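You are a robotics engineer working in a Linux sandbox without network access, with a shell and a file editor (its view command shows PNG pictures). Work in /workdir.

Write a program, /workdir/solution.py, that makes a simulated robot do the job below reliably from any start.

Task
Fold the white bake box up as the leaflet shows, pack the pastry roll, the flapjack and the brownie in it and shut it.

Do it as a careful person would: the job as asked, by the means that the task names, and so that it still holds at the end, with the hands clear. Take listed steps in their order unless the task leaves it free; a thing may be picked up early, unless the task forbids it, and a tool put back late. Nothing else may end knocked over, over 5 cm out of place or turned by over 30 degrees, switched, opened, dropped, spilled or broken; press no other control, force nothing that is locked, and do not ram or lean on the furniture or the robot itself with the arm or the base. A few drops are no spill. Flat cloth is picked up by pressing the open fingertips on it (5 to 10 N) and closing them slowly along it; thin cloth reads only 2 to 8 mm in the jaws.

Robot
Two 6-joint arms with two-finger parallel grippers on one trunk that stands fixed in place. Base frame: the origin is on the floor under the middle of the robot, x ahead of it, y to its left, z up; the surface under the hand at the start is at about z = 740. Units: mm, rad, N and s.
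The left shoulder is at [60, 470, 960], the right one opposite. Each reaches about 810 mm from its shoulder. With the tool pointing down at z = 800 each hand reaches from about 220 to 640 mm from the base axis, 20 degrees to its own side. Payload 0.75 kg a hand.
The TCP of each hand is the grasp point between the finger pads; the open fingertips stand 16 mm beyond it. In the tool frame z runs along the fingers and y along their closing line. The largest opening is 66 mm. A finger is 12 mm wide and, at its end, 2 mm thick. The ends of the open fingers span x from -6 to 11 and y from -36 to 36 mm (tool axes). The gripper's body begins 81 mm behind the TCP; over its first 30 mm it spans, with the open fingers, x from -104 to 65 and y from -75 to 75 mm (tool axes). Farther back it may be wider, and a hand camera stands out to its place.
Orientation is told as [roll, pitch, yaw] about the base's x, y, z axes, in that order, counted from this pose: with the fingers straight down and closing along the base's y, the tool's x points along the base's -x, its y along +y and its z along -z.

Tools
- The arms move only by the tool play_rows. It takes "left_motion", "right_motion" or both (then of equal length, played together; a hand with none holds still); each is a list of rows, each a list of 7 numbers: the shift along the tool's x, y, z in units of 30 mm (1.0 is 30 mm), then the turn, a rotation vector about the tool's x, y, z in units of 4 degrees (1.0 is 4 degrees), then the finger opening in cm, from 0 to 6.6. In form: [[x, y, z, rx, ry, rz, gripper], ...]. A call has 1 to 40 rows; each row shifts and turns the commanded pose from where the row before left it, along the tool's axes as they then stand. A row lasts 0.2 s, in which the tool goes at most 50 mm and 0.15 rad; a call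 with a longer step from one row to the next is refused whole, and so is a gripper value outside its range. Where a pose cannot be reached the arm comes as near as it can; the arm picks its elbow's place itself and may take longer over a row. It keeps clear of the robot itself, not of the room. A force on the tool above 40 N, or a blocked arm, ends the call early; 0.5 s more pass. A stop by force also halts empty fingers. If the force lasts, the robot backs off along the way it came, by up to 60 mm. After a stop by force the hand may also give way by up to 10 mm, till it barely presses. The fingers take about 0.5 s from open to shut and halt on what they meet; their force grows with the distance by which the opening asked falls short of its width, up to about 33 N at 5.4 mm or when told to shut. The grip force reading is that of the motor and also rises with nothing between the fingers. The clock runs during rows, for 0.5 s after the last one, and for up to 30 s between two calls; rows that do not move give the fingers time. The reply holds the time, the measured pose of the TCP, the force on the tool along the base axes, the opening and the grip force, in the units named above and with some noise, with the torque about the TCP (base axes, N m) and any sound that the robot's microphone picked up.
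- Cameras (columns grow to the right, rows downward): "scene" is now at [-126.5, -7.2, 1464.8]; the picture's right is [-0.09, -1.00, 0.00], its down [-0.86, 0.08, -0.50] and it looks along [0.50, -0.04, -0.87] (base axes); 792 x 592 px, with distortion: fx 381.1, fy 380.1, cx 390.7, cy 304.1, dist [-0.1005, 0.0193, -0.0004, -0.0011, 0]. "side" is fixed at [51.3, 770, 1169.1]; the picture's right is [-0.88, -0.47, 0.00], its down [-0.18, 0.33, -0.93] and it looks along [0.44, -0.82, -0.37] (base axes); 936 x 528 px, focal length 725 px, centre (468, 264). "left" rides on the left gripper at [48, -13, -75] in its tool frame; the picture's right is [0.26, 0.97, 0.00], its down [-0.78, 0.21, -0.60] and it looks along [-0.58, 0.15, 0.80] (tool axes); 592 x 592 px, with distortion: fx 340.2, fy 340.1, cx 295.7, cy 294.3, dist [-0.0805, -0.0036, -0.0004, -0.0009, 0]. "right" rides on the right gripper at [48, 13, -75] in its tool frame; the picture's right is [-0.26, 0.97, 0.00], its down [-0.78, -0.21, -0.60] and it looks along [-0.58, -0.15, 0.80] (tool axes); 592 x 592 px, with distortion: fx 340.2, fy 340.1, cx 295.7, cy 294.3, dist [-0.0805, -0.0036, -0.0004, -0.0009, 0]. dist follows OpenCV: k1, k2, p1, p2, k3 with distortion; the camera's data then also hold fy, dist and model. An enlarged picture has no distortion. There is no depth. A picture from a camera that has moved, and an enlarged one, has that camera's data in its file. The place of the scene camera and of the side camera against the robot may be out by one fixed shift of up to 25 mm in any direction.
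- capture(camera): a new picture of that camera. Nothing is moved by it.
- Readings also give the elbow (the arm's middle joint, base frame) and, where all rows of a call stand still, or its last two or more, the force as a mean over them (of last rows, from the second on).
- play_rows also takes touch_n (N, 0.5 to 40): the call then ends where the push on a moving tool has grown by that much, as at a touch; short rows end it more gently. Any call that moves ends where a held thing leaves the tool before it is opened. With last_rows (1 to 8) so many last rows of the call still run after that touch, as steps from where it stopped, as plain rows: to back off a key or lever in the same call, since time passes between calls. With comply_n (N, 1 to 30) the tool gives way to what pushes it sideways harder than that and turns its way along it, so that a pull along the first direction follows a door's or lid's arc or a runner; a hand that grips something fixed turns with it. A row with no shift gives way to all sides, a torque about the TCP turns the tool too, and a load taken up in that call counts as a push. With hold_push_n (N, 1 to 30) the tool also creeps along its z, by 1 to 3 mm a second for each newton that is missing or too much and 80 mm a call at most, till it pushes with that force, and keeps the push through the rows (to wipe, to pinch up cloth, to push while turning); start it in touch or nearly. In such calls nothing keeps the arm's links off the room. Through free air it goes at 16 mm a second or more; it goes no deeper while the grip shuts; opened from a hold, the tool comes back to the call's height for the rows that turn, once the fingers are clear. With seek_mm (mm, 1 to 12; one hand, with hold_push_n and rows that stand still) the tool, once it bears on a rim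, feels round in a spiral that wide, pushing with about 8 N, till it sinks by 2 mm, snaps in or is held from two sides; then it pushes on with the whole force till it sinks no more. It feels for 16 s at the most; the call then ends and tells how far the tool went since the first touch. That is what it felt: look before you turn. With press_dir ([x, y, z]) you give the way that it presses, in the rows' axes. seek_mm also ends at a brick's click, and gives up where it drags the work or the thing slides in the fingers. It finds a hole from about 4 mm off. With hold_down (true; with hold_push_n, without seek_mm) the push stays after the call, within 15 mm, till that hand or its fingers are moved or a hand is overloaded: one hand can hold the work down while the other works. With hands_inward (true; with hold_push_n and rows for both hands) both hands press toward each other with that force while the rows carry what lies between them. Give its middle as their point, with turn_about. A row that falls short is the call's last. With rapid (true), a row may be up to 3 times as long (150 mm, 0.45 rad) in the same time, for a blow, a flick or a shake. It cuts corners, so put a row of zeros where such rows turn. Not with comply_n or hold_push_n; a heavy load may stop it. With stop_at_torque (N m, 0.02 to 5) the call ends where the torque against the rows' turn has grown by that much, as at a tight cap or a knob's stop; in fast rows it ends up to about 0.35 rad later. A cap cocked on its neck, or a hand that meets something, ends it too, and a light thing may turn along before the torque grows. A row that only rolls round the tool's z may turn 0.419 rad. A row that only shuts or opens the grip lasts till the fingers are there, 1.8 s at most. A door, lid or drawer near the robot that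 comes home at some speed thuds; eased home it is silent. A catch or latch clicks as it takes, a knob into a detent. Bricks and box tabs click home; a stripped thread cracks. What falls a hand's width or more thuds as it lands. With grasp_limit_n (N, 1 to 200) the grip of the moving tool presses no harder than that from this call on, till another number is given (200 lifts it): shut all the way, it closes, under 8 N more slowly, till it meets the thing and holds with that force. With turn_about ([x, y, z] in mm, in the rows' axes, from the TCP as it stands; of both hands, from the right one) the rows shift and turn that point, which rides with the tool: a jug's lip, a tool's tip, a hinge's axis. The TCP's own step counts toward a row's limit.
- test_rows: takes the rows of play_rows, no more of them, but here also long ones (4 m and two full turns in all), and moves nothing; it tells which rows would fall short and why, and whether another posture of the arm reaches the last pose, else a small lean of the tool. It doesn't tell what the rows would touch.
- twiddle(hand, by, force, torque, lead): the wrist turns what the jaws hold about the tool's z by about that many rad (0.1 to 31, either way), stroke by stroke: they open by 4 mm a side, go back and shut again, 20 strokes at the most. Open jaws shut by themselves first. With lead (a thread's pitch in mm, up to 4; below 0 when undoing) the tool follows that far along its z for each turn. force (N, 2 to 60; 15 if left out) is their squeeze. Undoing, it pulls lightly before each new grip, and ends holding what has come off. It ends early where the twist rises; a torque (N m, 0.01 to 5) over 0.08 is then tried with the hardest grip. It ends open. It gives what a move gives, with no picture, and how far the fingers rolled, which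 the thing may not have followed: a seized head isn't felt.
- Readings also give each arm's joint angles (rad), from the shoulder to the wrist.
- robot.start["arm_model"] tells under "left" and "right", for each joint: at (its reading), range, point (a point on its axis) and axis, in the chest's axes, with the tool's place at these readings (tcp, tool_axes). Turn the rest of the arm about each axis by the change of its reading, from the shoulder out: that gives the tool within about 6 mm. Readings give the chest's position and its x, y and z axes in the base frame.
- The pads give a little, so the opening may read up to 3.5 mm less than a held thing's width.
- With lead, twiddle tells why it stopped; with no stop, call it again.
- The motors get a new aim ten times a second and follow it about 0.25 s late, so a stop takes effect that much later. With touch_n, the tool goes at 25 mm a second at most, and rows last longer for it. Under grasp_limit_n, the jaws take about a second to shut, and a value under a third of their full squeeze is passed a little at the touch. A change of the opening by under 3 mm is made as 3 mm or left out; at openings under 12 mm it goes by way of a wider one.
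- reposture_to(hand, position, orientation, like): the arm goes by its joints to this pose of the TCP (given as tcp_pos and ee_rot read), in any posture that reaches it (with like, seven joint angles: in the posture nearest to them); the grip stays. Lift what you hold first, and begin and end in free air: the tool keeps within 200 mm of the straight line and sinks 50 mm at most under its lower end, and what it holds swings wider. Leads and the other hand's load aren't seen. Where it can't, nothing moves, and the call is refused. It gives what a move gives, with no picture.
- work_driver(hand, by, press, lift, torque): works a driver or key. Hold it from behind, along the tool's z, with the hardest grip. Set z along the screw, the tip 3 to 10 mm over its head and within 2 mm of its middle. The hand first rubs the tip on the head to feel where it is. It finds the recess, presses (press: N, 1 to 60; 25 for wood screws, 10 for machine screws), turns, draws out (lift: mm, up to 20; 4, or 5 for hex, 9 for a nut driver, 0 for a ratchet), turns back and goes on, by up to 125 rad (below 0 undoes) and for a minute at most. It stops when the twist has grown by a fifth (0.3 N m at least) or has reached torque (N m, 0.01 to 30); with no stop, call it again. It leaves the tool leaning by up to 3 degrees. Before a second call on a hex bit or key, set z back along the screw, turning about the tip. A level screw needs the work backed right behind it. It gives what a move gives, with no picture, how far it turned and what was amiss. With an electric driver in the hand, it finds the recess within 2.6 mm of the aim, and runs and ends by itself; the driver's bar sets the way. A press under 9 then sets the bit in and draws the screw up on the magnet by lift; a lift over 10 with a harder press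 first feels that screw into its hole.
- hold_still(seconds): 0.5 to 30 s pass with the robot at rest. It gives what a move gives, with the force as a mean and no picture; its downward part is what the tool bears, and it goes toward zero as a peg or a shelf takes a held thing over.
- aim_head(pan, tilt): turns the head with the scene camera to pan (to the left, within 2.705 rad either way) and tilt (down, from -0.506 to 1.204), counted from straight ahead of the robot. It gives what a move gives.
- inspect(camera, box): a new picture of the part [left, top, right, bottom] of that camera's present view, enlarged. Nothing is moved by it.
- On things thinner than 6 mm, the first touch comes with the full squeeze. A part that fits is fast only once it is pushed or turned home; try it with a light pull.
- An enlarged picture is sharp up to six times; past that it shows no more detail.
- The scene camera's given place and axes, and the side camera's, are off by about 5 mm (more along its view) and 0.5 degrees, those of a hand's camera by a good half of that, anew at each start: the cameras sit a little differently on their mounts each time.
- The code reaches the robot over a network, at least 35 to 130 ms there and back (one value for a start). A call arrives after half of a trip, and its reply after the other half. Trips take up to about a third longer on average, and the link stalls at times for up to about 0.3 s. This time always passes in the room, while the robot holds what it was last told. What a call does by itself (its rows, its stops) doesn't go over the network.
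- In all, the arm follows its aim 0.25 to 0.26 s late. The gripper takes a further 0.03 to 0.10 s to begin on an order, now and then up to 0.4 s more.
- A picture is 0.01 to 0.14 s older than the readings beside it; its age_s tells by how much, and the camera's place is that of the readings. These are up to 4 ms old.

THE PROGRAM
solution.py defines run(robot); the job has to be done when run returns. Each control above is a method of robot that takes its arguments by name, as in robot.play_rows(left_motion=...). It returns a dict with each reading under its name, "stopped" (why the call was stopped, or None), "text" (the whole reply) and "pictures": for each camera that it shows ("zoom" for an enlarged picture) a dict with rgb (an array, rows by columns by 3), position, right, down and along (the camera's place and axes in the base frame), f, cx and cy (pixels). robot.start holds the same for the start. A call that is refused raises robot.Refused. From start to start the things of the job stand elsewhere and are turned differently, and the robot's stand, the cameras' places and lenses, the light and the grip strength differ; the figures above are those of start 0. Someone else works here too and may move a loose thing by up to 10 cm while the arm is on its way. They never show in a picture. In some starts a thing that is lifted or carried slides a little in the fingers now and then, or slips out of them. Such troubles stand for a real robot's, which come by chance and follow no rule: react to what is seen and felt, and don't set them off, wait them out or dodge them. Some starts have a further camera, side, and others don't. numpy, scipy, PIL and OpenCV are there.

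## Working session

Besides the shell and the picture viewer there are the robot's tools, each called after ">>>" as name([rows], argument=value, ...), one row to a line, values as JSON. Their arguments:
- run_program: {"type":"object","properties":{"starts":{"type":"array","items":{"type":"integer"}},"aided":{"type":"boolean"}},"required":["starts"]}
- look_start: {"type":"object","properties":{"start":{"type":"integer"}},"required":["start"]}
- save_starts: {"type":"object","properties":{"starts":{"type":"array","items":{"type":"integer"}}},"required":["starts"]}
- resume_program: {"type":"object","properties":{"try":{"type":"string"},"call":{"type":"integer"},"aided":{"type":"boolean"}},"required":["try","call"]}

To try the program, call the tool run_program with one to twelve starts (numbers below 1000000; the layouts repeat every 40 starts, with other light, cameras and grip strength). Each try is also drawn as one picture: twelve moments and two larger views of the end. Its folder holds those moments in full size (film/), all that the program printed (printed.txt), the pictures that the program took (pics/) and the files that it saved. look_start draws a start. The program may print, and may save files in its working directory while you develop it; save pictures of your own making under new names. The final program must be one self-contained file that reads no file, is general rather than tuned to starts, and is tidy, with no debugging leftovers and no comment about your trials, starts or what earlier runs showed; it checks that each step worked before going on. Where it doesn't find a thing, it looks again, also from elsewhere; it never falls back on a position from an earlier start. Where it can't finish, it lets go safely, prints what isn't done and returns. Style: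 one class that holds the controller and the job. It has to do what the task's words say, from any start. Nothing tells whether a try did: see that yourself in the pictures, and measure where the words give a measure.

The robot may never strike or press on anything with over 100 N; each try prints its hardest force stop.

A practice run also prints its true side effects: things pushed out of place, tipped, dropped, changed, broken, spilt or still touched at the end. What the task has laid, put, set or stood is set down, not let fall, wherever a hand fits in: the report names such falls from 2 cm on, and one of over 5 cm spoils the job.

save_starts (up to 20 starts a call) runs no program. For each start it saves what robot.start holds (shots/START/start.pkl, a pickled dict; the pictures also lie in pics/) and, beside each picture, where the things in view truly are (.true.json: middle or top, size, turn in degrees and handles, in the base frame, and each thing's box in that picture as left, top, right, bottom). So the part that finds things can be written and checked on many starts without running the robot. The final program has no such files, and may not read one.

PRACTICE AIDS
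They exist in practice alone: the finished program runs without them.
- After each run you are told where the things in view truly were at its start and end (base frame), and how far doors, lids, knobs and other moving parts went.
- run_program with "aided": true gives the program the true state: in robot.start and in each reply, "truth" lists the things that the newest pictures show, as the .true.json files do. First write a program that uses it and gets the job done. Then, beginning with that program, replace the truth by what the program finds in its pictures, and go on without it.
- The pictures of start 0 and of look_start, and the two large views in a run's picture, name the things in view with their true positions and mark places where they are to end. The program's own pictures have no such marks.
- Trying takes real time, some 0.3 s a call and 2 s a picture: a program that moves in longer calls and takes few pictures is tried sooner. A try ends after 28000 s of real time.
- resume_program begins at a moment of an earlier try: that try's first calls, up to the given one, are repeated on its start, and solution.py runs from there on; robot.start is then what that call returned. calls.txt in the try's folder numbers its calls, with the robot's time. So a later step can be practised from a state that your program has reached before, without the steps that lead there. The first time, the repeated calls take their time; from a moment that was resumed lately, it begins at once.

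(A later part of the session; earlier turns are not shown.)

```bash
cd /workdir; tail -n 45 src/p3.py; cat dev/wrap.py; cat dev/dry.py; cat lg; ls runs | tail -20; ls dev
```

```text
                self.shut_lid()
            else:
                self.press_lid()

        self.insist(lambda: raised() < 2.5, act, 6)

    # ------------------------------------------------------------ the job

    def steps(self):
        return [
            ('find the flat box', self.find_blank),
            ('measure the right arm', lambda: self.calibrate(RIGHT)),
            ('draw the box near', self.draw_near),
            ('fold up the nearer side', lambda: self.crease(SIDES[int(cos(self.box[2]) < 0)], 77, 88)),
            ('turn the box square', lambda: self.place(FOR_WALLS)),
            ('measure both arms', lambda: self.calibrate(RIGHT, LEFT)),
            ('fold up the other side', self.fold_other_side),
            ('fold in the right ears', lambda: self.fold_ears('right', -1)),
            ('fold in the left ears', lambda: self.fold_ears('left', 1)),
            ('raise the front wall', lambda: self.insist(lambda: self.angle['front'] > 38, self.raise_front)),
            ('lock the front wall', lambda: self.insist(lambda: self.clicked, self.lock_front)),
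            ('fold the right wing', lambda: self.crease('right wing', 88, 94, FOR_NEAR_WING)),
            ('fold the left wing', lambda: self.crease('left wing', 88, 94, FOR_FAR_WING)),
            ('fold the flap', lambda: self.crease('flap', 50, 58, FOR_FLAP)),
            ('raise the back wall', lambda: self.insist(lambda: self.angle['back'] > 24, self.raise_back)),
            *[(f'pack the {name}', lambda name=name: self.pack(name)) for name in BAKES],
            ('shut the lid', self.shut),
        ]

    def work(self):
        steps = self.steps()
        try:
            while steps:
                steps[0][1]()
                print(f'done: {steps.pop(0)[0]}')
        except self.troubles as trouble:
            print(f'stopped, as {trouble}; not done: {", ".join(name for name, _ in steps)}')
            try:
                self.withdraw()
            except self.troubles as trouble:
                print(f'the hands could not be drawn back: {trouble}')


def run(robot):
    BakeBoxJob(robot).work()
"""Development wrapper: logs estimates against the truth, saves marks to resume from."""
import sys, pickle, time, traceback, os
sys.path.insert(0,'/workdir/dev')
from final import *
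import final
np.set_printoptions(precision=0,suppress=True,linewidth=200)
TRUE={'front':'front wall','top':'wall top','inner':'inner wall','back':'back wall','lid':'lid','flap':'lid flap','left wing':'left lid wing','right wing':'right lid wing'}
ABBR={n:''.join(w[0] for w in n.split()).upper() if ' ' in n else n[:2] for n in HINGES}
def fmt(v): return ','.join(f'{x:.0f}' for x in v)
class Lab(BakeBoxJob):
    first=0; until=99; cheat=0
    def __init__(self,robot):
        super().__init__(robot); self.calls=0; self.known={}; self.shown={}; self.step=0; self.file=open('log.txt','w'); self.looks=[]; self.depth=[]; self.pending=[]
    def note(self,s): print(f'[{self.calls}] {s}',file=self.file,flush=True)
    def call(self,name,**a):
        self.calls+=1
        try: r=super().call(name,**a)
        except self.robot.Refused as e: self.note(f'REFUSED {name} {str(e)[:200]}'); raise
        if 'truth' in r: self.known={t['name']:t for t in r['truth']}
        for l in r.get('text','').split('\n'):
            if re.search('heard|short|reach',l): self.note('  <> '+l[:200])
        h='left' if 'left_motion' in a or a.get('hand')=='left' else 'right'
        if name in('play_rows','reposture_to'):
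            with open('trace.txt','a') as f: print(self.calls,name[:4],h[0],len(a.get(h+'_motion',())),'q',np.round(self.read_joints(h),3).tolist(),'sent-q',np.round((self.sent[h]-self.read_joints(h))*1000).astype(int).tolist(),'F',fmt(self.last[h+'_contact_force']),'T',self.last[h+'_wrist_torque'],file=f)
        if r.get('stopped'): self.note('  STOP '+str(r['stopped'])[:200])
        return r
    def tang(self,n):
        t=self.known.get('white bake box '+TRUE.get(n,n)); return np.nan if t is None else t['now']
    def true_box(self):
        T={t['name']:t for t in self.last.get('truth',[])}
        if 'white bake box' not in T: return None
        b=T['white bake box']; A=[(0,0)]; B=[b['centre'][:2]]
        for k,v in {'right side':(-91.5,0),'left side':(91.5,0),'front wall':(0,74),'back wall':(0,-74)}.items():
            if 'white bake box '+k in T: A.append(v); B.append(T['white bake box '+k]['pivot'][:2])
        A=np.array(A,float);B=np.array(B,float); a=A-A.mean(0); bb=B-B.mean(0)
        yaw=np.degrees(np.arctan2((a[:,0]*bb[:,1]-a[:,1]*bb[:,0]).sum(),(a*bb).sum())) if len(A)>1 else b['yaw']-180
        return np.array([*(B.mean(0)-rz(yaw)[:2,:2]@A.mean(0)),yaw+wrap(b['yaw']-yaw,180)/2])
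    def say(self,tag,*hands,every=False):
        s=tag+':'; b=self.true_box()
        if b is not None:
            d=self.box-b; s+=f" box {fmt(b)} err {d[0]:.0f},{d[1]:.0f},{wrap(d[2]):.1f}"+(f" TILT{self.known['white bake box']['tilt']}" if self.known['white bake box']['tilt'] else '')
        else: s+=f' est {fmt(self.box)}'
        for n in HINGES:
            t,e,k=self.tang(n),self.angle[n],(n if hands else n+'*')
            if np.isnan(t):
                if not hands and abs(e-self.shown.get(k,0))>1.5: s+=f' {ABBR[n]}({e:.0f})'; self.shown[k]=e
            elif abs(t-self.shown.get(k,0))>1.5 or (not hands and abs(t-e)>4) or (every and abs(t)>1):
                s+=f" {ABBR[n]}{t:.0f}"+(f"({e:.0f})" if not hands and abs(t-e)>1.5 else ''); self.shown[n]=self.shown[k]=t
        for h in hands:
            s+=f" | {h[0]} {fmt(self.local(self.aim(h)))} lag {fmt(self.lag(h)@rz(self.box[2]))} w{self.opening(h):.0f} g{self.last[h+'_finger_force']:.0f}"
        self.note(s)
    def play(self,hand,steps,**o):
        try: super().play(hand,steps,**o)
        finally:
            f=sys._getframe(1); names=[]
            while f and len(names)<4: names.append(f.f_code.co_name); f=f.f_back
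            if 'settle' not in names: self.say('    ~'+'<'.join([n for n in names if n not in('move','inner','play','logged','act','<lambda>','insist','lock_front')][:2]),hand)
    fine=()
    def move(self,hand,*points,**o):
        if len(points)>2 and sys._getframe(1).f_code.co_name in self.fine:
            for p in points: super().move(hand,p,**o)
        else: super().move(hand,*points,**o)
    def view(self,camera,*a):
        v=super().view(camera,*a)
        self.pending.append(({k:x for k,x in v[0].items() if k not in('white','clear','smooth','rgb')},v[1],cv2.imencode('.png',v[0]['rgb'])[1])); self.pending=self.pending[-3:]
        return v
    def fit(self,views,state,slack):
        r=super().fit(views,state,slack); self.shares=getattr(self,'shares',[])+[r[2]]; return r
    def look(self,*hinges,hand=None):
        self.pending=[]; self.shares=[]; before=self.state(); doubt=dict(self.doubt)
        ok=super().look(*hinges,hand=hand)
        self.say(f"  look{'' if ok else ' FAILED'} {' '.join(ABBR[h] for h in hinges)} {(hand or '')[:1]} {'/'.join(f'{s:.2f}'[1:] if s<.995 else '1' for s in self.shares)}")
        b=self.true_box()
        pickle.dump(dict(views=self.pending,before=before,doubt=doubt,hinges=hinges,hand=hand,after=self.state(),ok=ok,true=np.r_[self.box if b is None else b,[self.tang(n) for n in HINGES]]),open(f'look{self.calls}.pkl','wb'))
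        if self.cheat and b is not None:
            wrong=[n for n in HINGES if abs(self.tang(n)-self.angle[n])>self.cheat]
            for n in wrong: self.expect(n,self.tang(n),2.)
            e=self.box-b-getattr(self,'gauge',np.array([-8,2.5,-0.2])); e[2]=wrap(e[2])
            if not ok or np.abs(e*[1,1,2]).max()>self.cheat: self.box=self.box-e; wrong.append('base')
            if wrong: self.note('  CHEAT '+' '.join(ABBR.get(n,n) for n in wrong))
            return True
        return ok
    def colour_view(self,camera,*zoom):
        v=super().colour_view(camera,*zoom)
        pickle.dump(dict(view=self.pending[-1],tints=self.tints[camera],truth={n:self.known.get(n) for n in BAKES},state=self.state(),bakes=self.bakes),open(f'colour{self.calls}.pkl','wb'))
        return v
    def find_bakes(self,wanted):
        try: super().find_bakes(wanted)
        finally:
            s='  bakes'
            for n,p in self.bakes.items():
                s+=f' {n[:2]} {fmt(self.local(placed(ZERO,p))[:2])},{wrap(p[2]-self.box[2]-90,180):.0f}'; t=self.known.get(n)
                if t: s+=f" (err {fmt(p[:2]-t['centre'][:2])},{wrap(p[2]-t['yaw'],90 if n=='brownie' else 180):.0f}"+(f" tilt {t['tilt']}" if t['tilt']>3 else '')+')'
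            self.note(s)
    def adjust(self,matches,fingers):
        super().adjust(matches,fingers)
        self.note('  calib '+' '.join(f"{m['pic']['camera'][0]}{len(m['points'])}" for m in matches)+' fingers '+str([len(f['points']) for f in fingers.values()]))
        for h in fingers: self.note(f"   {h} off {np.round(np.degrees(self.offset[h]),1).tolist()} cam {np.round(self.cam_error[h][:3],1).tolist()}")
        if self.true_box() is not None: self.gauge=self.box-self.true_box(); self.gauge[2]=wrap(self.gauge[2])
        self.say(f"   scene {fmt(self.cam_error['scene'][:3])}")
    def mark(self):
        d={k:v for k,v in self.__dict__.items() if k not in('robot','file','troubles','pending','first','until','cheat','fine')}
        d['last']={k:v for k,v in self.last.items() if k!='pictures'}
        d['scene']=self.scene and {k:v for k,v in self.scene.items() if k not in('white','clear','smooth','tints','unhidden')}
        if d['scene']: d['scene']['rgb']=np.zeros(self.scene['rgb'].shape[:2]+(0,),np.uint8)
        pickle.dump(d,open(f'mark{self.calls}.pkl','wb'))
    def restore(self,run,call):
        import glob
        self.__dict__.update(pickle.load(open(glob.glob(f'/workdir/runs/{run}*/mark{call}.pkl')[0],'rb'))); self.first=self.step
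        if self.__dict__.pop('fresh',0):
            self.last=self.robot.start
            for h in HANDS: self.resync(h)
    def insist(self,done,act,tries=4):
        def logged():
            self.mark(); self.note(f'* try ({getattr(act,"__qualname__","").replace("BakeBoxJob.","").split(".")[0]})')
            try: act()
            except self.troubles as e: self.note(f'TROUBLE {e}'); raise
        return super().insist(done,logged,tries)
    def steps(self):
        def logged(k,name,f):
            def g():
                self.step=k; self.mark(); self.note(f"=== {k} {name} t={self.last['time']:.0f}"); f(); self.say('= end',every=True); self.step=k+1; self.mark()
            return name,g
        return [logged(k,*s) for k,s in enumerate(super().steps()) if self.first<=k<=self.until]
def go(robot,resume=None,until=99,cls=Lab,cheat=0,fine=()):
    j=cls(robot)
    if resume: j.restore(*resume)
    j.until=until; j.cheat=cheat; j.fine=fine
    final.print=lambda s:None if s.startswith('done') else print(f'[{j.calls}]',s)
    try: j.work()
    except Exception: traceback.print_exc(file=sys.stdout)
    print('ended at step',j.step,'call',j.calls,'time',j.last['time'])
"""Runs every step without a robot, to catch slips of the pen and poses out of reach."""
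import sys,traceback; sys.path.insert(0,'/workdir/dev')
from final import *
import final
class Dry(BakeBoxJob):
    def __init__(s,box):
        s.offset={h:np.zeros(6) for h in HANDS}
        q={h:s.solve(h,REST[h],DOWN) for h in HANDS}; s.q=q
        class R: start={'right_finger_force':5,'left_finger_force':5,'time':0}; Refused=KeyError
        super().__init__(R); s.box=np.array(box,float); s.troubles=(RuntimeError,); s.n=0; s.inbox=set()
        s.bakes={'pastry roll':np.array([545.,222,-106]),'flapjack':np.array([474.,248,-115]),'brownie':np.array([401.,275,-102])}
    def read_joints(s,h): return s.goal[h] if hasattr(s,'goal') else s.q[h]
    def call(s,name,**a): s.n+=1; return dict(stopped=None,text='')
    def opening(s,h): return 38 if s.carrying or sys._getframe(1).f_code.co_name=='put' else max(s.grip[h],3)
    def look(s,*a,**k): return True
    def choose(s,g): s.angle.update(g[0])
    def find_blank(s): pass
    def calibrate(s,*h): pass
    def colour_view(s,*a): return None
    def find_bakes(s,n): pass
    def put(s,n): super().put(n); s.bakes[n]=np.array([*s.world((BAKES[n][5],-6,0))[:2],s.box[2]-90])
    def seat_front(s): s.clicked=True; super().seat_front()
    def press_lid(s): super().press_lid()
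final.fit_bake=lambda v,n,p,s:(p,2,0)
final.print=lambda t: None if t.startswith('done') else print(t)
for box in ((388,-37,4),(444,-196,-156)):
    j=Dry(box); j.work(); print('dry',box,j.n,'calls')
#!/bin/sh
# lg RUN [from] [to] [v]: log lines between calls; v also shows moves
f=$(ls -d /workdir/runs/$1 /workdir/runs/$1_* 2>/dev/null | tail -1)/log.txt
awk -v a=${2:-0} -v b=${3:-99999} -v v=${4:-q} '{n=substr($1,2)+0; if(n>=a&&n<=b&&(v=="v"||index($0,"    ~")==0)) print}' $f | sed 's/   */ /g' | if [ "$4" = v ]; then sed 's/ box [-0-9,]* err [-0-9,.]*//'; else cat; fi
067_start39
067_start4
068_start0
068_start25
068_start3
068_start39
068_start4
069_start0
069_start3
069_start39
069_start4
070_start0
071_start2
071_start25
071_start3
071_start34
071_start39
071_start4
072_start4
073_start4
__pycache__
an1.py
an10.py
an11.py
an12.py
an13.py
an2.py
an3.py
an4.py
an5.py
an6.py
an7.py
an8.py
an9.py
core.py
dry.py
exp.py
final.py
final_071.py
fold.py
job.py
kin.py
lab.py
lay.py
m2.py
model.py
mont.py
ov.py
probe.py
sub.py
t1.py
t2.py
t3.py
t4.py
t5.py
t6.py
t7.py
t8.py
t9.py
views.py
vis0.py
wrap.py
```

```bash
cd /workdir; for s in 39 3 25 34 2; do echo "--- $s"; a=$(grep -n '=== 10' runs/071_start$s/log.txt | head -1 | sed 's/.*\[\([0-9]*\)\].*/\1/'); b=$(grep '=== 11' runs/071_start$s/log.txt | head -1 | sed 's/\[\([0-9]*\)\].*/\1/'); ./lg 071_start$s $a $b v | grep -v 'swing<\|park\|rise<' | cut -c1-170; done | head -150
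```

```text
--- 39
[400] look fr .99/.99/.99: fr(49) to(20) in(0) LS84
[400] = end: LS84 LBE90 RS83 RFE84 RBE90
[400] === 10 lock the front wall t=994
[400] * try (lock_front)
[400] * try (place)
[404] look r .97/.97: to16(20) in4(0)
[405] ~descend<carry_box: | r -95,0,31 lag -1,-0,-0 w22 g0
[406] ~squeeze<carry_box: RS86 | r -95,0,31 lag 0,-1,-1 w3 g15
[407] ~carry_box: RS89 RFE86 | r -114,112,31 lag 0,-0,-0 w2 g15
[408] ~squeeze<carry_box: RS84 RFE84 | r -95,0,31 lag -0,1,-1 w22 g0
[413] look .99/.99: to(20) in(0) RS(85)
[417] look r .98/.98:
[418] ~descend<land: | r -0,-100,11 lag -2,-1,-2 w56 g0
[421] ~land<fold_over: | r -0,-100,3 lag 1,1,1 w56 g1
[422] look .98/.98:
[425] ~fold_over: | l -24,160,55 lag 1,1,0 w56 g0
[427] ~fold_over: TILT2 fr93 to43 in14 ba2 LFE112 RS82 RFE117 | l -24,56,58 lag 5,4,2 w53 g0
[428] ~fold_over: fr87 to78 in17 ba0 LS87 LFE95 RS87 RFE93 | l -23,59,51 lag 4,4,-5 w39 g2
[429] STOP stopped in row 2 (left hand): the held thing left the tool; the commanded pose is now the measured one
[433] ~fold_over: fr89 to97 in63 LFE90 RS90 RFE90 | l -24,63,45 lag -4,8,-21 w26 g4
[435] ~fold_over: in60 | l -24,59,41 lag -6,10,-25 w34 g2
[436] ~fold_over: in57 | l -25,58,31 lag -3,6,-16 w34 g0
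[437] ~fold_over: in62 LS90 | l -25,61,20 lag -2,3,-8 w27 g2
[438] ~fold_over: to71 in109 RS88 | l -25,70,16 lag -1,1,-3 w8 g28
[439] ~fold_over: | l -25,70,16 lag -2,2,-4 w8 g28
[440] ~fold_over: | l -25,70,16 lag -1,2,-4 w8 g28
[441] ~fold_over: fr90 to73 in107 | l -26,72,17 lag 0,1,-5 w10 g32
[443] ~fold_over: to77 in103 | l -25,70,16 lag -2,3,-10 w12 g1
[444] ~fold_over: | l -25,70,16 lag -1,0,-2 w44 g0
[445] ~fold_over: | l -25,70,16 lag -1,0,-2 w44 g0
[456] look .93/.93: fr(89) to(82) in(98) LS(88) RS(89)
[461] look r .93/.92: to78(82) in101(98) LFE90(83) RFE90(84)
[462] ~descend<land: | r -0,69,63 lag 1,1,2 w0 g23
[464] <> heard: click, click
[464] ~land<seat_front: to81 in98 | r -0,69,55 lag -0,-0,-1 w0 g24
[465] ~push<seat_front: to84 in95 | r -0,69,55 lag 0,-0,-1 w0 g23
[466] ~push<seat_front: to90 in89 | r -0,69,55 lag -0,-1,-2 w0 g23
[467] ~push<seat_front: | r -0,69,55 lag 0,-1,-2 w0 g23
[473] look .94/.94: to(90) in(90)
[473] = end: LBE90 RBE90
[473] === 11 fold the right wing t=1182
[473] * try (crease)
[473] * try (place)
--- 3
[459] look fr .96/.96/.96: fr(49) to(19) LS(81)
[459] = end: LBE90 RS83 RBE90
[459] === 10 lock the front wall t=1117
[459] * try (lock_front)
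[459] * try (place)
[463] look r .95/.95:
[464] ~descend<carry_box: | r -95,0,31 lag -2,-3,0 w22 g0
[465] ~squeeze<carry_box: RS86 | r -95,0,31 lag -0,-3,-1 w2 g16
[466] ~carry_box: TILT1 RS89 | r -112,113,31 lag 1,-0,2 w2 g16
[467] ~squeeze<carry_box: RS84 | r -95,-0,31 lag 1,0,2 w22 g0
[472] look .99/.99:
[476] look r .99/.99:
[477] ~descend<land: | r -0,-100,11 lag -3,-3,-1 w56 g0
[481] ~land<fold_over: | r 0,-100,3 lag 1,1,2 w56 g1
[482] look .97/.97:
[485] ~fold_over: | l -24,161,55 lag -1,2,0 w56 g0
[489] ~fold_over: TILT4 fr93 to48 in10 ba4 LFE108 RFE122 | l -24,56,58 lag 4,0,5 w53 g0
[490] ~fold_over: to65 in13 ba-0 RFE108 | l -23,59,51 lag 4,0,2 w38 g2
[491] ~fold_over: fr91 in29 | l -24,63,45 lag 5,-1,5 w29 g9
[493] ~fold_over: to98 in54 LFE90 RS91 RFE92 | l -24,59,41 lag -5,8,-23 w33 g1
[494] ~fold_over: in52 | l -25,58,31 lag -4,4,-13 w33 g1
[495] ~fold_over: in56 | l -25,61,20 lag -3,2,-5 w29 g2
[496] ~fold_over: fr89 to75 in95 RS88 RFE90 | l -25,71,16 lag -3,-1,-1 w15 g26
[497] ~fold_over: to70 in105 | l -25,71,16 lag -3,0,-1 w12 g20
[498] ~fold_over: in109 | l -25,71,16 lag -3,2,-1 w8 g33
[499] ~fold_over: to73 in107 | l -26,72,17 lag -1,1,-2 w11 g33
[501] ~fold_over: to76 in104 | l -25,70,16 lag -2,4,-10 w13 g1
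[502] ~fold_over: in102 | l -25,70,16 lag -1,3,-3 w45 g0
[503] ~fold_over: | l -25,70,16 lag -1,3,-3 w45 g0
[514] look .93/.93: fr(89) to(82) in(98) LS(88) RS(89)
[519] look r .92/.92: to77(82) in102(98) LFE90(84) RFE90(85)
[520] ~descend<land: | r -0,69,63 lag -1,0,3 w0 g26
[522] <> heard: click, click
[522] ~land<seat_front: to81 in98 | r -0,69,55 lag -1,0,-1 w0 g26
[523] ~push<seat_front: to83 in96 | r -0,69,55 lag -1,0,-2 w0 g26
[524] ~push<seat_front: to89 in90 | r -0,69,55 lag -1,-1,-2 w0 g26
[525] ~push<seat_front: | r -0,69,55 lag -1,-1,-2 w0 g26
[531] look .95/.94: to(90) in(90)
[531] = end: LBE90 RBE90
[531] === 11 fold the right wing t=1305
[531] * try (crease)
[531] * try (place)
--- 25
[365] look fr .97/.97/.97: fr(49) LS84
[365] = end: LS84 LBE91 RS82 RFE85 RBE90
[365] === 10 lock the front wall t=887
[365] * try (lock_front)
[365] * try (place)
[369] look r .97/.96:
[370] ~descend<carry_box: | r -96,-0,31 lag -2,1,-1 w22 g0
[371] ~squeeze<carry_box: RS88 | r -96,-0,31 lag -1,0,-3 w2 g14
[372] ~carry_box: | r -110,117,31 lag 0,0,-2 w2 g14
[373] ~squeeze<carry_box: RS83 | r -96,-0,31 lag -0,2,-3 w22 g0
[378] look .99/.99:
[382] look r .99/.99:
[383] ~descend<land: | r -0,-100,11 lag -1,1,-1 w56 g0
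[387] ~land<fold_over: | r 0,-100,3 lag -0,1,1 w56 g1
[388] look .98/.98:
[391] ~fold_over: | l -24,162,55 lag 0,1,-1 w56 g0
[392] ~fold_over: TILT3 fr94 to48 in10 ba3 LFE119 RFE119 | l -24,56,58 lag 5,2,1 w52 g0
[393] ~fold_over: fr86 to76 in13 ba-0 LS86 LFE97 RS86 RFE98 | l -23,59,51 lag 4,3,-2 w39 g2
[394] ~fold_over: fr89 to97 in58 LFE90 RS90 RFE90 | l -24,63,45 lag 1,7,-15 w28 g4
[396] ~fold_over: in62 | l -24,59,41 lag -7,10,-24 w35 g0
[397] ~fold_over: in59 | l -25,58,31 lag -4,6,-16 w34 g1
[398] ~fold_over: in63 | l -25,61,20 lag -4,2,-11 w29 g1
[399] ~fold_over: to71 in110 RS88 | l -25,70,16 lag -3,0,-8 w8 g28
[400] ~fold_over: | l -25,70,16 lag -3,0,-8 w8 g28
[401] ~fold_over: | l -25,70,16 lag -3,1,-8 w8 g28
[402] ~fold_over: fr90 to72 in108 | l -26,72,17 lag -2,0,-8 w11 g28
[404] ~fold_over: to76 in104 | l -25,70,16 lag -3,2,-10 w12 g2
[405] ~fold_over: in102 | l -25,70,16 lag -1,3,-6 w45 g0
[406] ~fold_over: | l -25,71,16 lag -1,3,-5 w45 g0
[417] look .95/.95: fr(89) to(82) in(98) LS(88) RS(89)
[422] look r .94/.94: to78(82) in101(98) LFE90(83) RFE90(85)
[423] ~descend<land: | r -0,69,63 lag 0,1,-1 w0 g22
[427] <> heard: click, click
[427] ~land<seat_front: to81 in98 | r -0,69,55 lag -1,-1,-0 w0 g22
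[428] ~push<seat_front: to84 in96 | r -0,69,55 lag -1,-1,-0 w0 g22
[429] ~push<seat_front: to89 in90 | r -0,69,55 lag -1,-2,-2 w0 g22
[430] ~push<seat_front: | r -0,69,55 lag -1,-2,-2 w0 g22
[436] look .95/.95: to(90) in(90)
[436] = end: LBE91 RBE90
[436] === 11 fold the right wing t=1074
[436] * try (crease)
[436] * try (place)
--- 34
[458] look fr .98/.98/.98: fr(48) to(18) in(0) LS84
[458] = end: LS84 LBE90 RS82 RBE90
[458] === 10 lock the front wall t=1117
[458] * try (lock_front)
[458] * try (place)
[462] look r .98/.98: to12(18) in7(0)
[463] ~descend<carry_box: | r -96,-0,31 lag 0,-1,-0 w22 g0
[464] ~squeeze<carry_box: RS88 | r -96,-0,31 lag 0,-2,-1 w2 g15
[465] ~carry_box: | r -114,115,31 lag 0,-1,1 w2 g15
[466] ~squeeze<carry_box: RS83 | r -96,-0,31 lag 1,0,0 w22 g0
[471] look 1/1: to(18) in(0)
[475] look r 1/.99:
[476] ~descend<land: | r 0,-100,11 lag -1,-1,0 w56 g0
[479] ~land<fold_over: | r -0,-100,3 lag 1,-0,2 w56 g2
[480] look .97/.97: fr(47)
[483] ~fold_over: | l -24,162,55 lag 1,1,-0 w56 g0
[484] ~fold_over: TILT3 fr94 to38 in17 ba3 LFE119 RFE122 | l -24,56,58 lag 5,3,3 w52 g0
[485] ~fold_over: fr91 to61 in20 ba-0 LFE101 RFE101 | l -23,59,51 lag 3,1,-0 w39 g3
[486] ~fold_over: fr89 to97 in59 LFE90 RS90 RFE90 | l -24,63,45 lag -0,7,-16 w26 g4
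```

```bash
cd /workdir; ./lg 071_start4 440 505 v | grep -v 'swing<\|park\|rise<' | cut -c1-170; echo ---072; ./lg 072_start4 0 9999 v | grep -v 'swing<\|park\|rise<' | cut -c1-170 | head -50;  echo ---073; ./lg 073_start4 0 9999 v | grep -v 'swing<\|park\|rise<' | cut -c1-170 | head -50; cat dev/exp.py | head -80
```

```text
[446] look fr .97/.97/.98: fr(48) to(23) in(0) LS84
[446] = end: LS84 LBE90 RS82 RBE90
[446] === 10 lock the front wall t=1056
[446] * try (lock_front)
[446] * try (place)
[450] look r .97/.97: to14(23) in8(0)
[451] ~descend<carry_box: | r -95,-0,31 lag 1,0,1 w22 g0
[452] ~squeeze<carry_box: RS89 RFE86 | r -95,-0,31 lag 0,-1,-1 w2 g17
[453] ~carry_box: TILT1 | r -112,113,31 lag 2,1,0 w2 g17
[454] ~squeeze<carry_box: RS83 RFE85 | r -95,-0,31 lag 1,2,-0 w22 g0
[459] look .99/.99: to(23) in(0)
[463] look r .99/.99:
[464] ~descend<land: | r 0,-100,11 lag 0,2,1 w56 g0
[468] ~land<fold_over: | r -0,-100,3 lag 1,0,1 w56 g0
[469] look .97/.97:
[472] ~fold_over: | l -24,159,55 lag 0,4,-2 w56 g0
[476] ~fold_over: TILT1 fr92 to39 in18 LFE112 RFE107 | l -24,56,58 lag 1,1,3 w53 g0
[477] ~fold_over: to58 in26 LFE101 RFE103 | l -23,59,51 lag 1,-0,-0 w38 g2
[478] ~fold_over: fr88 to76 in85 LFE89 RS88 RFE89 | l -24,63,45 lag -4,7,-19 w26 g3
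[480] ~fold_over: to73 | l -24,59,41 lag -8,9,-26 w33 g1
[481] ~fold_over: in81 | l -25,58,31 lag -6,4,-15 w33 g0
[482] ~fold_over: in84 | l -25,61,20 lag -5,1,-6 w28 g3
[483] ~fold_over: fr90 to71 in110 | l -25,70,16 lag -3,1,-6 w8 g24
[484] ~fold_over: | l -25,70,16 lag -3,1,-5 w8 g24
[485] ~fold_over: | l -25,70,16 lag -3,1,-5 w8 g24
[486] ~fold_over: | l -26,72,17 lag -2,-0,-6 w10 g31
[488] ~fold_over: TILT1 | l -25,71,16 lag -3,2,-7 w13 g1
[489] ~fold_over: TILT1 fr88 to62 in94 | l -25,71,16 lag -2,0,-2 w45 g1
[490] ~fold_over: TILT1 | l -25,71,16 lag -2,0,-2 w45 g2
[501] look 1/1: fr(51) to(61) in(47) LS(86)
[501] * try (lock_front)
[505] look r 1/1: fr(49) in64(48)
---072
[446] === 10 lock the front wall t=1056
[446] * try (lock_front)
[446] * try (place)
[450] look r .97/.97: to14(23) in8(0)
[451] ~descend<carry_box: | r -95,0,31 lag 2,0,0 w22 g0
[452] ~squeeze<carry_box: RS89 | r -95,0,31 lag 1,0,-1 w2 g17
[453] ~carry_box: | r -113,113,31 lag 2,2,-0 w2 g17
[454] ~squeeze<carry_box: RS83 | r -95,-0,31 lag 2,3,-0 w22 g0
[459] look .99/.99: to(23) in(0)
[463] look r .99/.99:
[464] ~descend<land: | r -0,-100,11 lag -1,1,-0 w56 g0
[466] ~land<fold_over: | r -0,-100,3 lag 0,1,1 w56 g0
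[467] look .99/.99:
[470] ~fold_over: | l -24,159,55 lag -0,2,-2 w56 g0
[474] ~fold_over: TILT1 fr92 to39 in18 LFE113 RFE108 | l -24,56,58 lag 5,2,2 w53 g0
[475] ~fold_over: fr88 to72 in22 LFE94 RS86 RFE95 | l -23,59,51 lag 3,3,-4 w38 g2
[476] STOP stopped in row 2 (left hand): the held thing left the tool; the commanded pose is now the measured one
[480] ~fold_over: to97 in62 LFE90 RS90 RFE90 | l -24,63,45 lag -4,7,-21 w26 g3
[482] ~fold_over: in59 | l -24,59,41 lag -6,9,-24 w33 g0
[483] ~fold_over: in56 | l -25,58,31 lag -3,5,-15 w33 g1
[484] ~fold_over: in62 | l -25,61,20 lag -3,3,-10 w28 g1
[485] ~fold_over: TILT2 to72 in108 ba2 RS88 | l -25,70,22 lag -2,0,-5 w8 g29
[486] ~fold_over: TILT3 | l -25,70,22 lag -2,-0,-5 w8 g30
[487] ~fold_over: TILT3 | l -25,70,22 lag -2,0,-5 w8 g29
[488] ~squeeze<fold_over: TILT3 | l -25,70,22 lag -2,0,-4 w9 g9
[489] ~push<fold_over: TILT1 ba1 | l -25,70,22 lag -4,1,-9 w9 g8
[490] ~push<fold_over: to76 in105 | l -25,70,22 lag -6,3,-12 w9 g8
[491] <> heard: click, click
[491] ~push<fold_over: to80 in100 | l -25,70,22 lag -7,3,-15 w9 g9
[492] ~fold_over: TILT2 | l -25,70,22 lag -6,3,-11 w9 g8
[493] ~fold_over: | l -25,70,22 lag -3,4,-9 w14 g1
[494] ~fold_over: | l -25,70,22 lag -0,4,-2 w45 g0
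[495] ~fold_over: | l -25,70,22 lag -0,4,-1 w45 g0
[506] look .95/.95: fr(89) to(82) in(98) LS(88) RS(89)
[511] look r .94/.94: to80(82) LFE90(84) RFE90(85)
[512] ~descend<land: | r 0,69,63 lag 3,1,2 w0 g26
[516] ~land<seat_front: | r 0,69,55 lag 0,-2,-1 w0 g26
[517] ~push<seat_front: in98 | r 0,69,55 lag 1,-2,-2 w0 g26
[518] ~push<seat_front: to90 in89 | r 0,69,55 lag 1,-2,-3 w0 g25
[519] ~push<seat_front: fr90 | r 0,69,55 lag 1,-3,-3 w0 g26
[525] look .95/.95: to(90) in(90)
[525] = end: LBE90 RBE90
---073
[501] === 10 lock the front wall t=1196
[501] * try (lock_front)
[505] look r 1/1: fr(49) in64(48)
[506] ~descend<land: | r 0,-100,11 lag 0,0,-3 w56 g0
[510] ~land<fold_over: | r 0,-100,3 lag -1,-0,1 w56 g1
[511] look .99/.99: in(49)
[514] ~fold_over: | l -24,111,55 lag -1,-1,2 w56 g0
[518] ~fold_over: fr91 to40 in60 LFE103 RFE98 | l -24,56,58 lag 1,-1,12 w52 g0
[519] ~fold_over: fr84 to46 in73 LFE89 RS85 RFE89 | l -23,59,51 lag -3,4,-12 w38 g1
[520] ~fold_over: fr89 to56 in101 | l -24,63,45 lag -5,4,-21 w27 g3
[522] ~fold_over: to64 in98 RS88 | l -24,59,41 lag -8,10,-28 w33 g0
[523] ~fold_over: in92 | l -25,58,31 lag -5,3,-16 w33 g0
[524] ~fold_over: in97 | l -25,61,20 lag -2,2,-10 w27 g2
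[525] ~fold_over: TILT3 to69 in111 ba3 | l -25,70,22 lag -1,-0,-7 w8 g33
[526] ~fold_over: TILT3 | l -25,70,22 lag -1,-0,-6 w8 g33
[527] ~fold_over: TILT3 | l -25,70,22 lag -1,-0,-6 w8 g33
[528] ~squeeze<fold_over: TILT4 | l -25,70,22 lag -1,-1,-5 w9 g10
[529] ~push<fold_over: TILT2 | l -25,70,22 lag -4,1,-9 w9 g9
[530] ~push<fold_over: ba-0 | l -25,70,22 lag -7,3,-14 w9 g8
[531] ~push<fold_over: | l -25,70,22 lag -7,3,-16 w9 g9
[532] ~fold_over: TILT1 | l -25,70,22 lag -7,3,-14 w9 g8
[533] ~fold_over: TILT2 in108 | l -25,70,22 lag -6,2,-11 w14 g1
[534] ~fold_over: TILT2 to60 in94 ba2 | l -25,70,22 lag -3,1,-2 w45 g1
[535] ~fold_over: TILT3 | l -25,70,22 lag -2,0,-1 w45 g0
[546] look 1/1: to(62)
[546] * try (lock_front)
[546] * try (place)
[550] look r .96/.96: fr52(49) to44(62) in66(49)
[551] ~descend<carry_box: | r -95,0,31 lag 1,2,2 w22 g0
[552] ~squeeze<carry_box: RS89 | r -95,0,31 lag 1,1,0 w2 g17
[553] ~carry_box: RFE87 | r -91,-6,31 lag 2,1,1 w2 g18
[554] ~squeeze<carry_box: RS83 RFE85 | r -95,-0,31 lag 2,1,1 w22 g0
[559] look 1/1: fr(49) to(62) in(49)
[563] look r 1/1: in66(49)
[564] ~descend<land: | r -0,-100,11 lag 3,1,3 w56 g0
[567] ~land<fold_over: | r -0,-100,3 lag 0,1,2 w56 g1
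[568] look .99/.99: in(50)
[571] ~fold_over: | l -24,111,55 lag -1,0,-1 w58 g0
[575] ~fold_over: fr91 to41 in63 LFE93 RFE94 | l -24,56,58 lag 2,-0,1 w51 g1
[576] ~fold_over: fr84 in72 LFE89 RFE89 | l -23,59,51 lag -1,4,-9 w38 g2
[577] ~fold_over: fr88 to46 in98 RS85 | l -24,63,45 lag -3,3,-13 w27 g4
[579] ~fold_over: to63 RS88 | l -24,59,41 lag -8,10,-28 w33 g1
[580] ~fold_over: in94 | l -25,58,31 lag -6,5,-17 w33 g0
[581] ~fold_over: in97 | l -25,61,20 lag -5,1,-8 w28 g1
[582] ~fold_over: TILT3 fr90 to68 in112 ba3 | l -25,70,22 lag -3,0,-8 w8 g33
[583] ~fold_over: TILT3 | l -25,70,22 lag -2,0,-8 w8 g33
[584] ~fold_over: TILT3 | l -25,70,22 lag -2,0,-8 w8 g32
[585] ~squeeze<fold_over: TILT4 | l -25,70,22 lag -2,-0,-6 w9 g9
[586] ~push<fold_over: TILT3 | l -25,70,22 lag -3,1,-8 w9 g9
[587] ~push<fold_over: ba-0 | l -25,70,22 lag -6,4,-16 w9 g8
from wrap import *
DY=0; DZ=0
class X(Lab):
    stage=0; variant=0
    def P(self, front, top, inner, along, roll=0, width=0, off=2.7, opening=None):
        angles = {'front': front, 'top': top, 'inner': inner}
        tool = rz(self.box[2]) @ ry(-22) @ rx(-roll) @ DOWN
        tip = self.world(self.spot('inner', (-15, 131.9 + along, -off), angles))
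        return tip + tool[:, 1] * width / 2, tool, width if opening is None else opening
    def prep(self):
        anchor=lambda flip:self.pose((0, -100, CARD), 90 + flip, 25, -90, 56)
        self.place(FOR_LOCKING, 10)
        flip = self.best_flip(lambda f: [anchor(f)])
        self.hover(lambda: anchor(flip), height=125)
        self.land(RIGHT, anchor(flip), 10)
        self.look('front', 'top')
        front, top = self.angle['front'], self.angle['top']
        first = self.P(front, top, 0, 35, 42, 0, 15)
        self.travel(LEFT, first, first[0][2] - TABLE + 60)
        self.move(LEFT, first, grasp_limit_n=200)
        self.settle(LEFT)
    def sweep(self):
        front, top = self.angle['front'], self.angle['top']
        self.box[1]+=DY
        import final; final.TABLE+=DZ
        self.move(LEFT,self.P(front, top, 0, 35, 42, 53, 25))
        self.move(LEFT,self.P(front, top, 0, 35, 42, 53, 15)); self.settle(LEFT)
        path = ((0, front, top, 0, 35, 42, 53), (0, max(front, 70), top + 9, 0, 35, 32, 53), (0, 89, top + 19, 0, 35, 22, 53),
                (2, 86, 72, 0, 25, 22, 42), (8, 84, 104, 0, 13, 22, 26), (9, 84, 104, 0, 13, 22, 26), (4, 88, 98, 8, 35, 0, 52),
                (4, 90, 97, 34, 36, 0, 44), (4, 90, 97, 50, 37, 0, 34), (2, 90, 97, 58, 38, 0, 28))
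        for force, *step in path:
            self.move(LEFT, (*self.P(*step), -force * EZ), speed=40)
    def finish(self):
        tip,tool,_=self.P(90,90,90,38,0,10,1.5,0)
        self.move(LEFT,(tip,tool,0,-4*EZ),(),(),speed=30,grasp_limit_n=200); self.wait(3); self.say('held',LEFT)
        for up in (4,-5):
            self.move(LEFT,(tip+(up>0)*5*EZ,None,None,up*EZ),(),speed=20)
        self.view('scene',self.world((0,40,30)),150)
        self.move(LEFT, (None, None, 45, ZERO), ())
        self.rise(LEFT, 120)
        import final; final.TABLE-=DZ
        for n in ('front','top','inner'): self.expect(n,90,5)
        self.survey('front','top','inner'); self.seat_front()
    def steps(self):
        def g():
            for k,f in enumerate((self.prep,self.sweep,self.finish)):
                if k>=self.stage: self.stage=k; self.mark(); self.note(f'stage {k}'); f()
        return [('x',g)]
```

```bash
cd /workdir; ls runs/072_start4 runs/072_start4/film | head -60; cat v; cat dev/mont.py | head -30
```

```text
runs/072_start4:
calls.txt
film
film.png
log.txt
look450.pkl
look459.pkl
look463.pkl
look467.pkl
look506.pkl
look511.pkl
look525.pkl
mark446.pkl
mark525.pkl
pics
printed.txt
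solution.py
trace.txt

runs/072_start4/film:
00_0s.png
01_47s.png
02_84s.png
03_139s.png
04_209s.png
05_295s.png
06_369s.png
07_521s.png
08_728s.png
09_964s.png
10_1075s.png
11_1248s.png
import sys,glob,numpy as np,cv2
from PIL import Image
# mont.py run [first] [cols] [width] : montage of the program's pictures
run=sorted(glob.glob(f'/workdir/runs/{sys.argv[1]}*'))[-1]
sel=sys.argv[2] if len(sys.argv)>2 else ':'
cols=int(sys.argv[3]) if len(sys.argv)>3 else 3; w=int(sys.argv[4]) if len(sys.argv)>4 else 460
fs=[f for f in sorted(glob.glob(run+'/pics/*.png'),key=lambda f:int(f.split('/')[-1].split('_')[0])) if '/000_' not in f]
fs=eval(f'fs[{sel}]') if ':' in sel else [fs[int(i)] for i in sel.split(',')]
h=int(w*0.66); ims=[]
for f in fs:
    im=np.array(Image.open(f).convert('RGB')); im=(255*np.clip(im/np.percentile(im,99.5),0,1)**0.8).astype(np.uint8)
    k=min(w/im.shape[1],h/im.shape[0]); im=cv2.resize(im,None,fx=k,fy=k,interpolation=cv2.INTER_AREA)
    o=np.zeros((h,w,3),np.uint8); o[:im.shape[0],:im.shape[1]]=im[:h,:w]; cv2.putText(o,f.split('/')[-1][:-4],(3,14),0,.45,(255,0,0),1); ims.append(o)
while len(ims)%cols: ims.append(ims[0]*0)
Image.fromarray(np.vstack([np.hstack(ims[i:i+cols]) for i in range(0,len(ims),cols)])).save('/workdir/v/a.png'); print(len(fs))cat: v: Is a directory
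```

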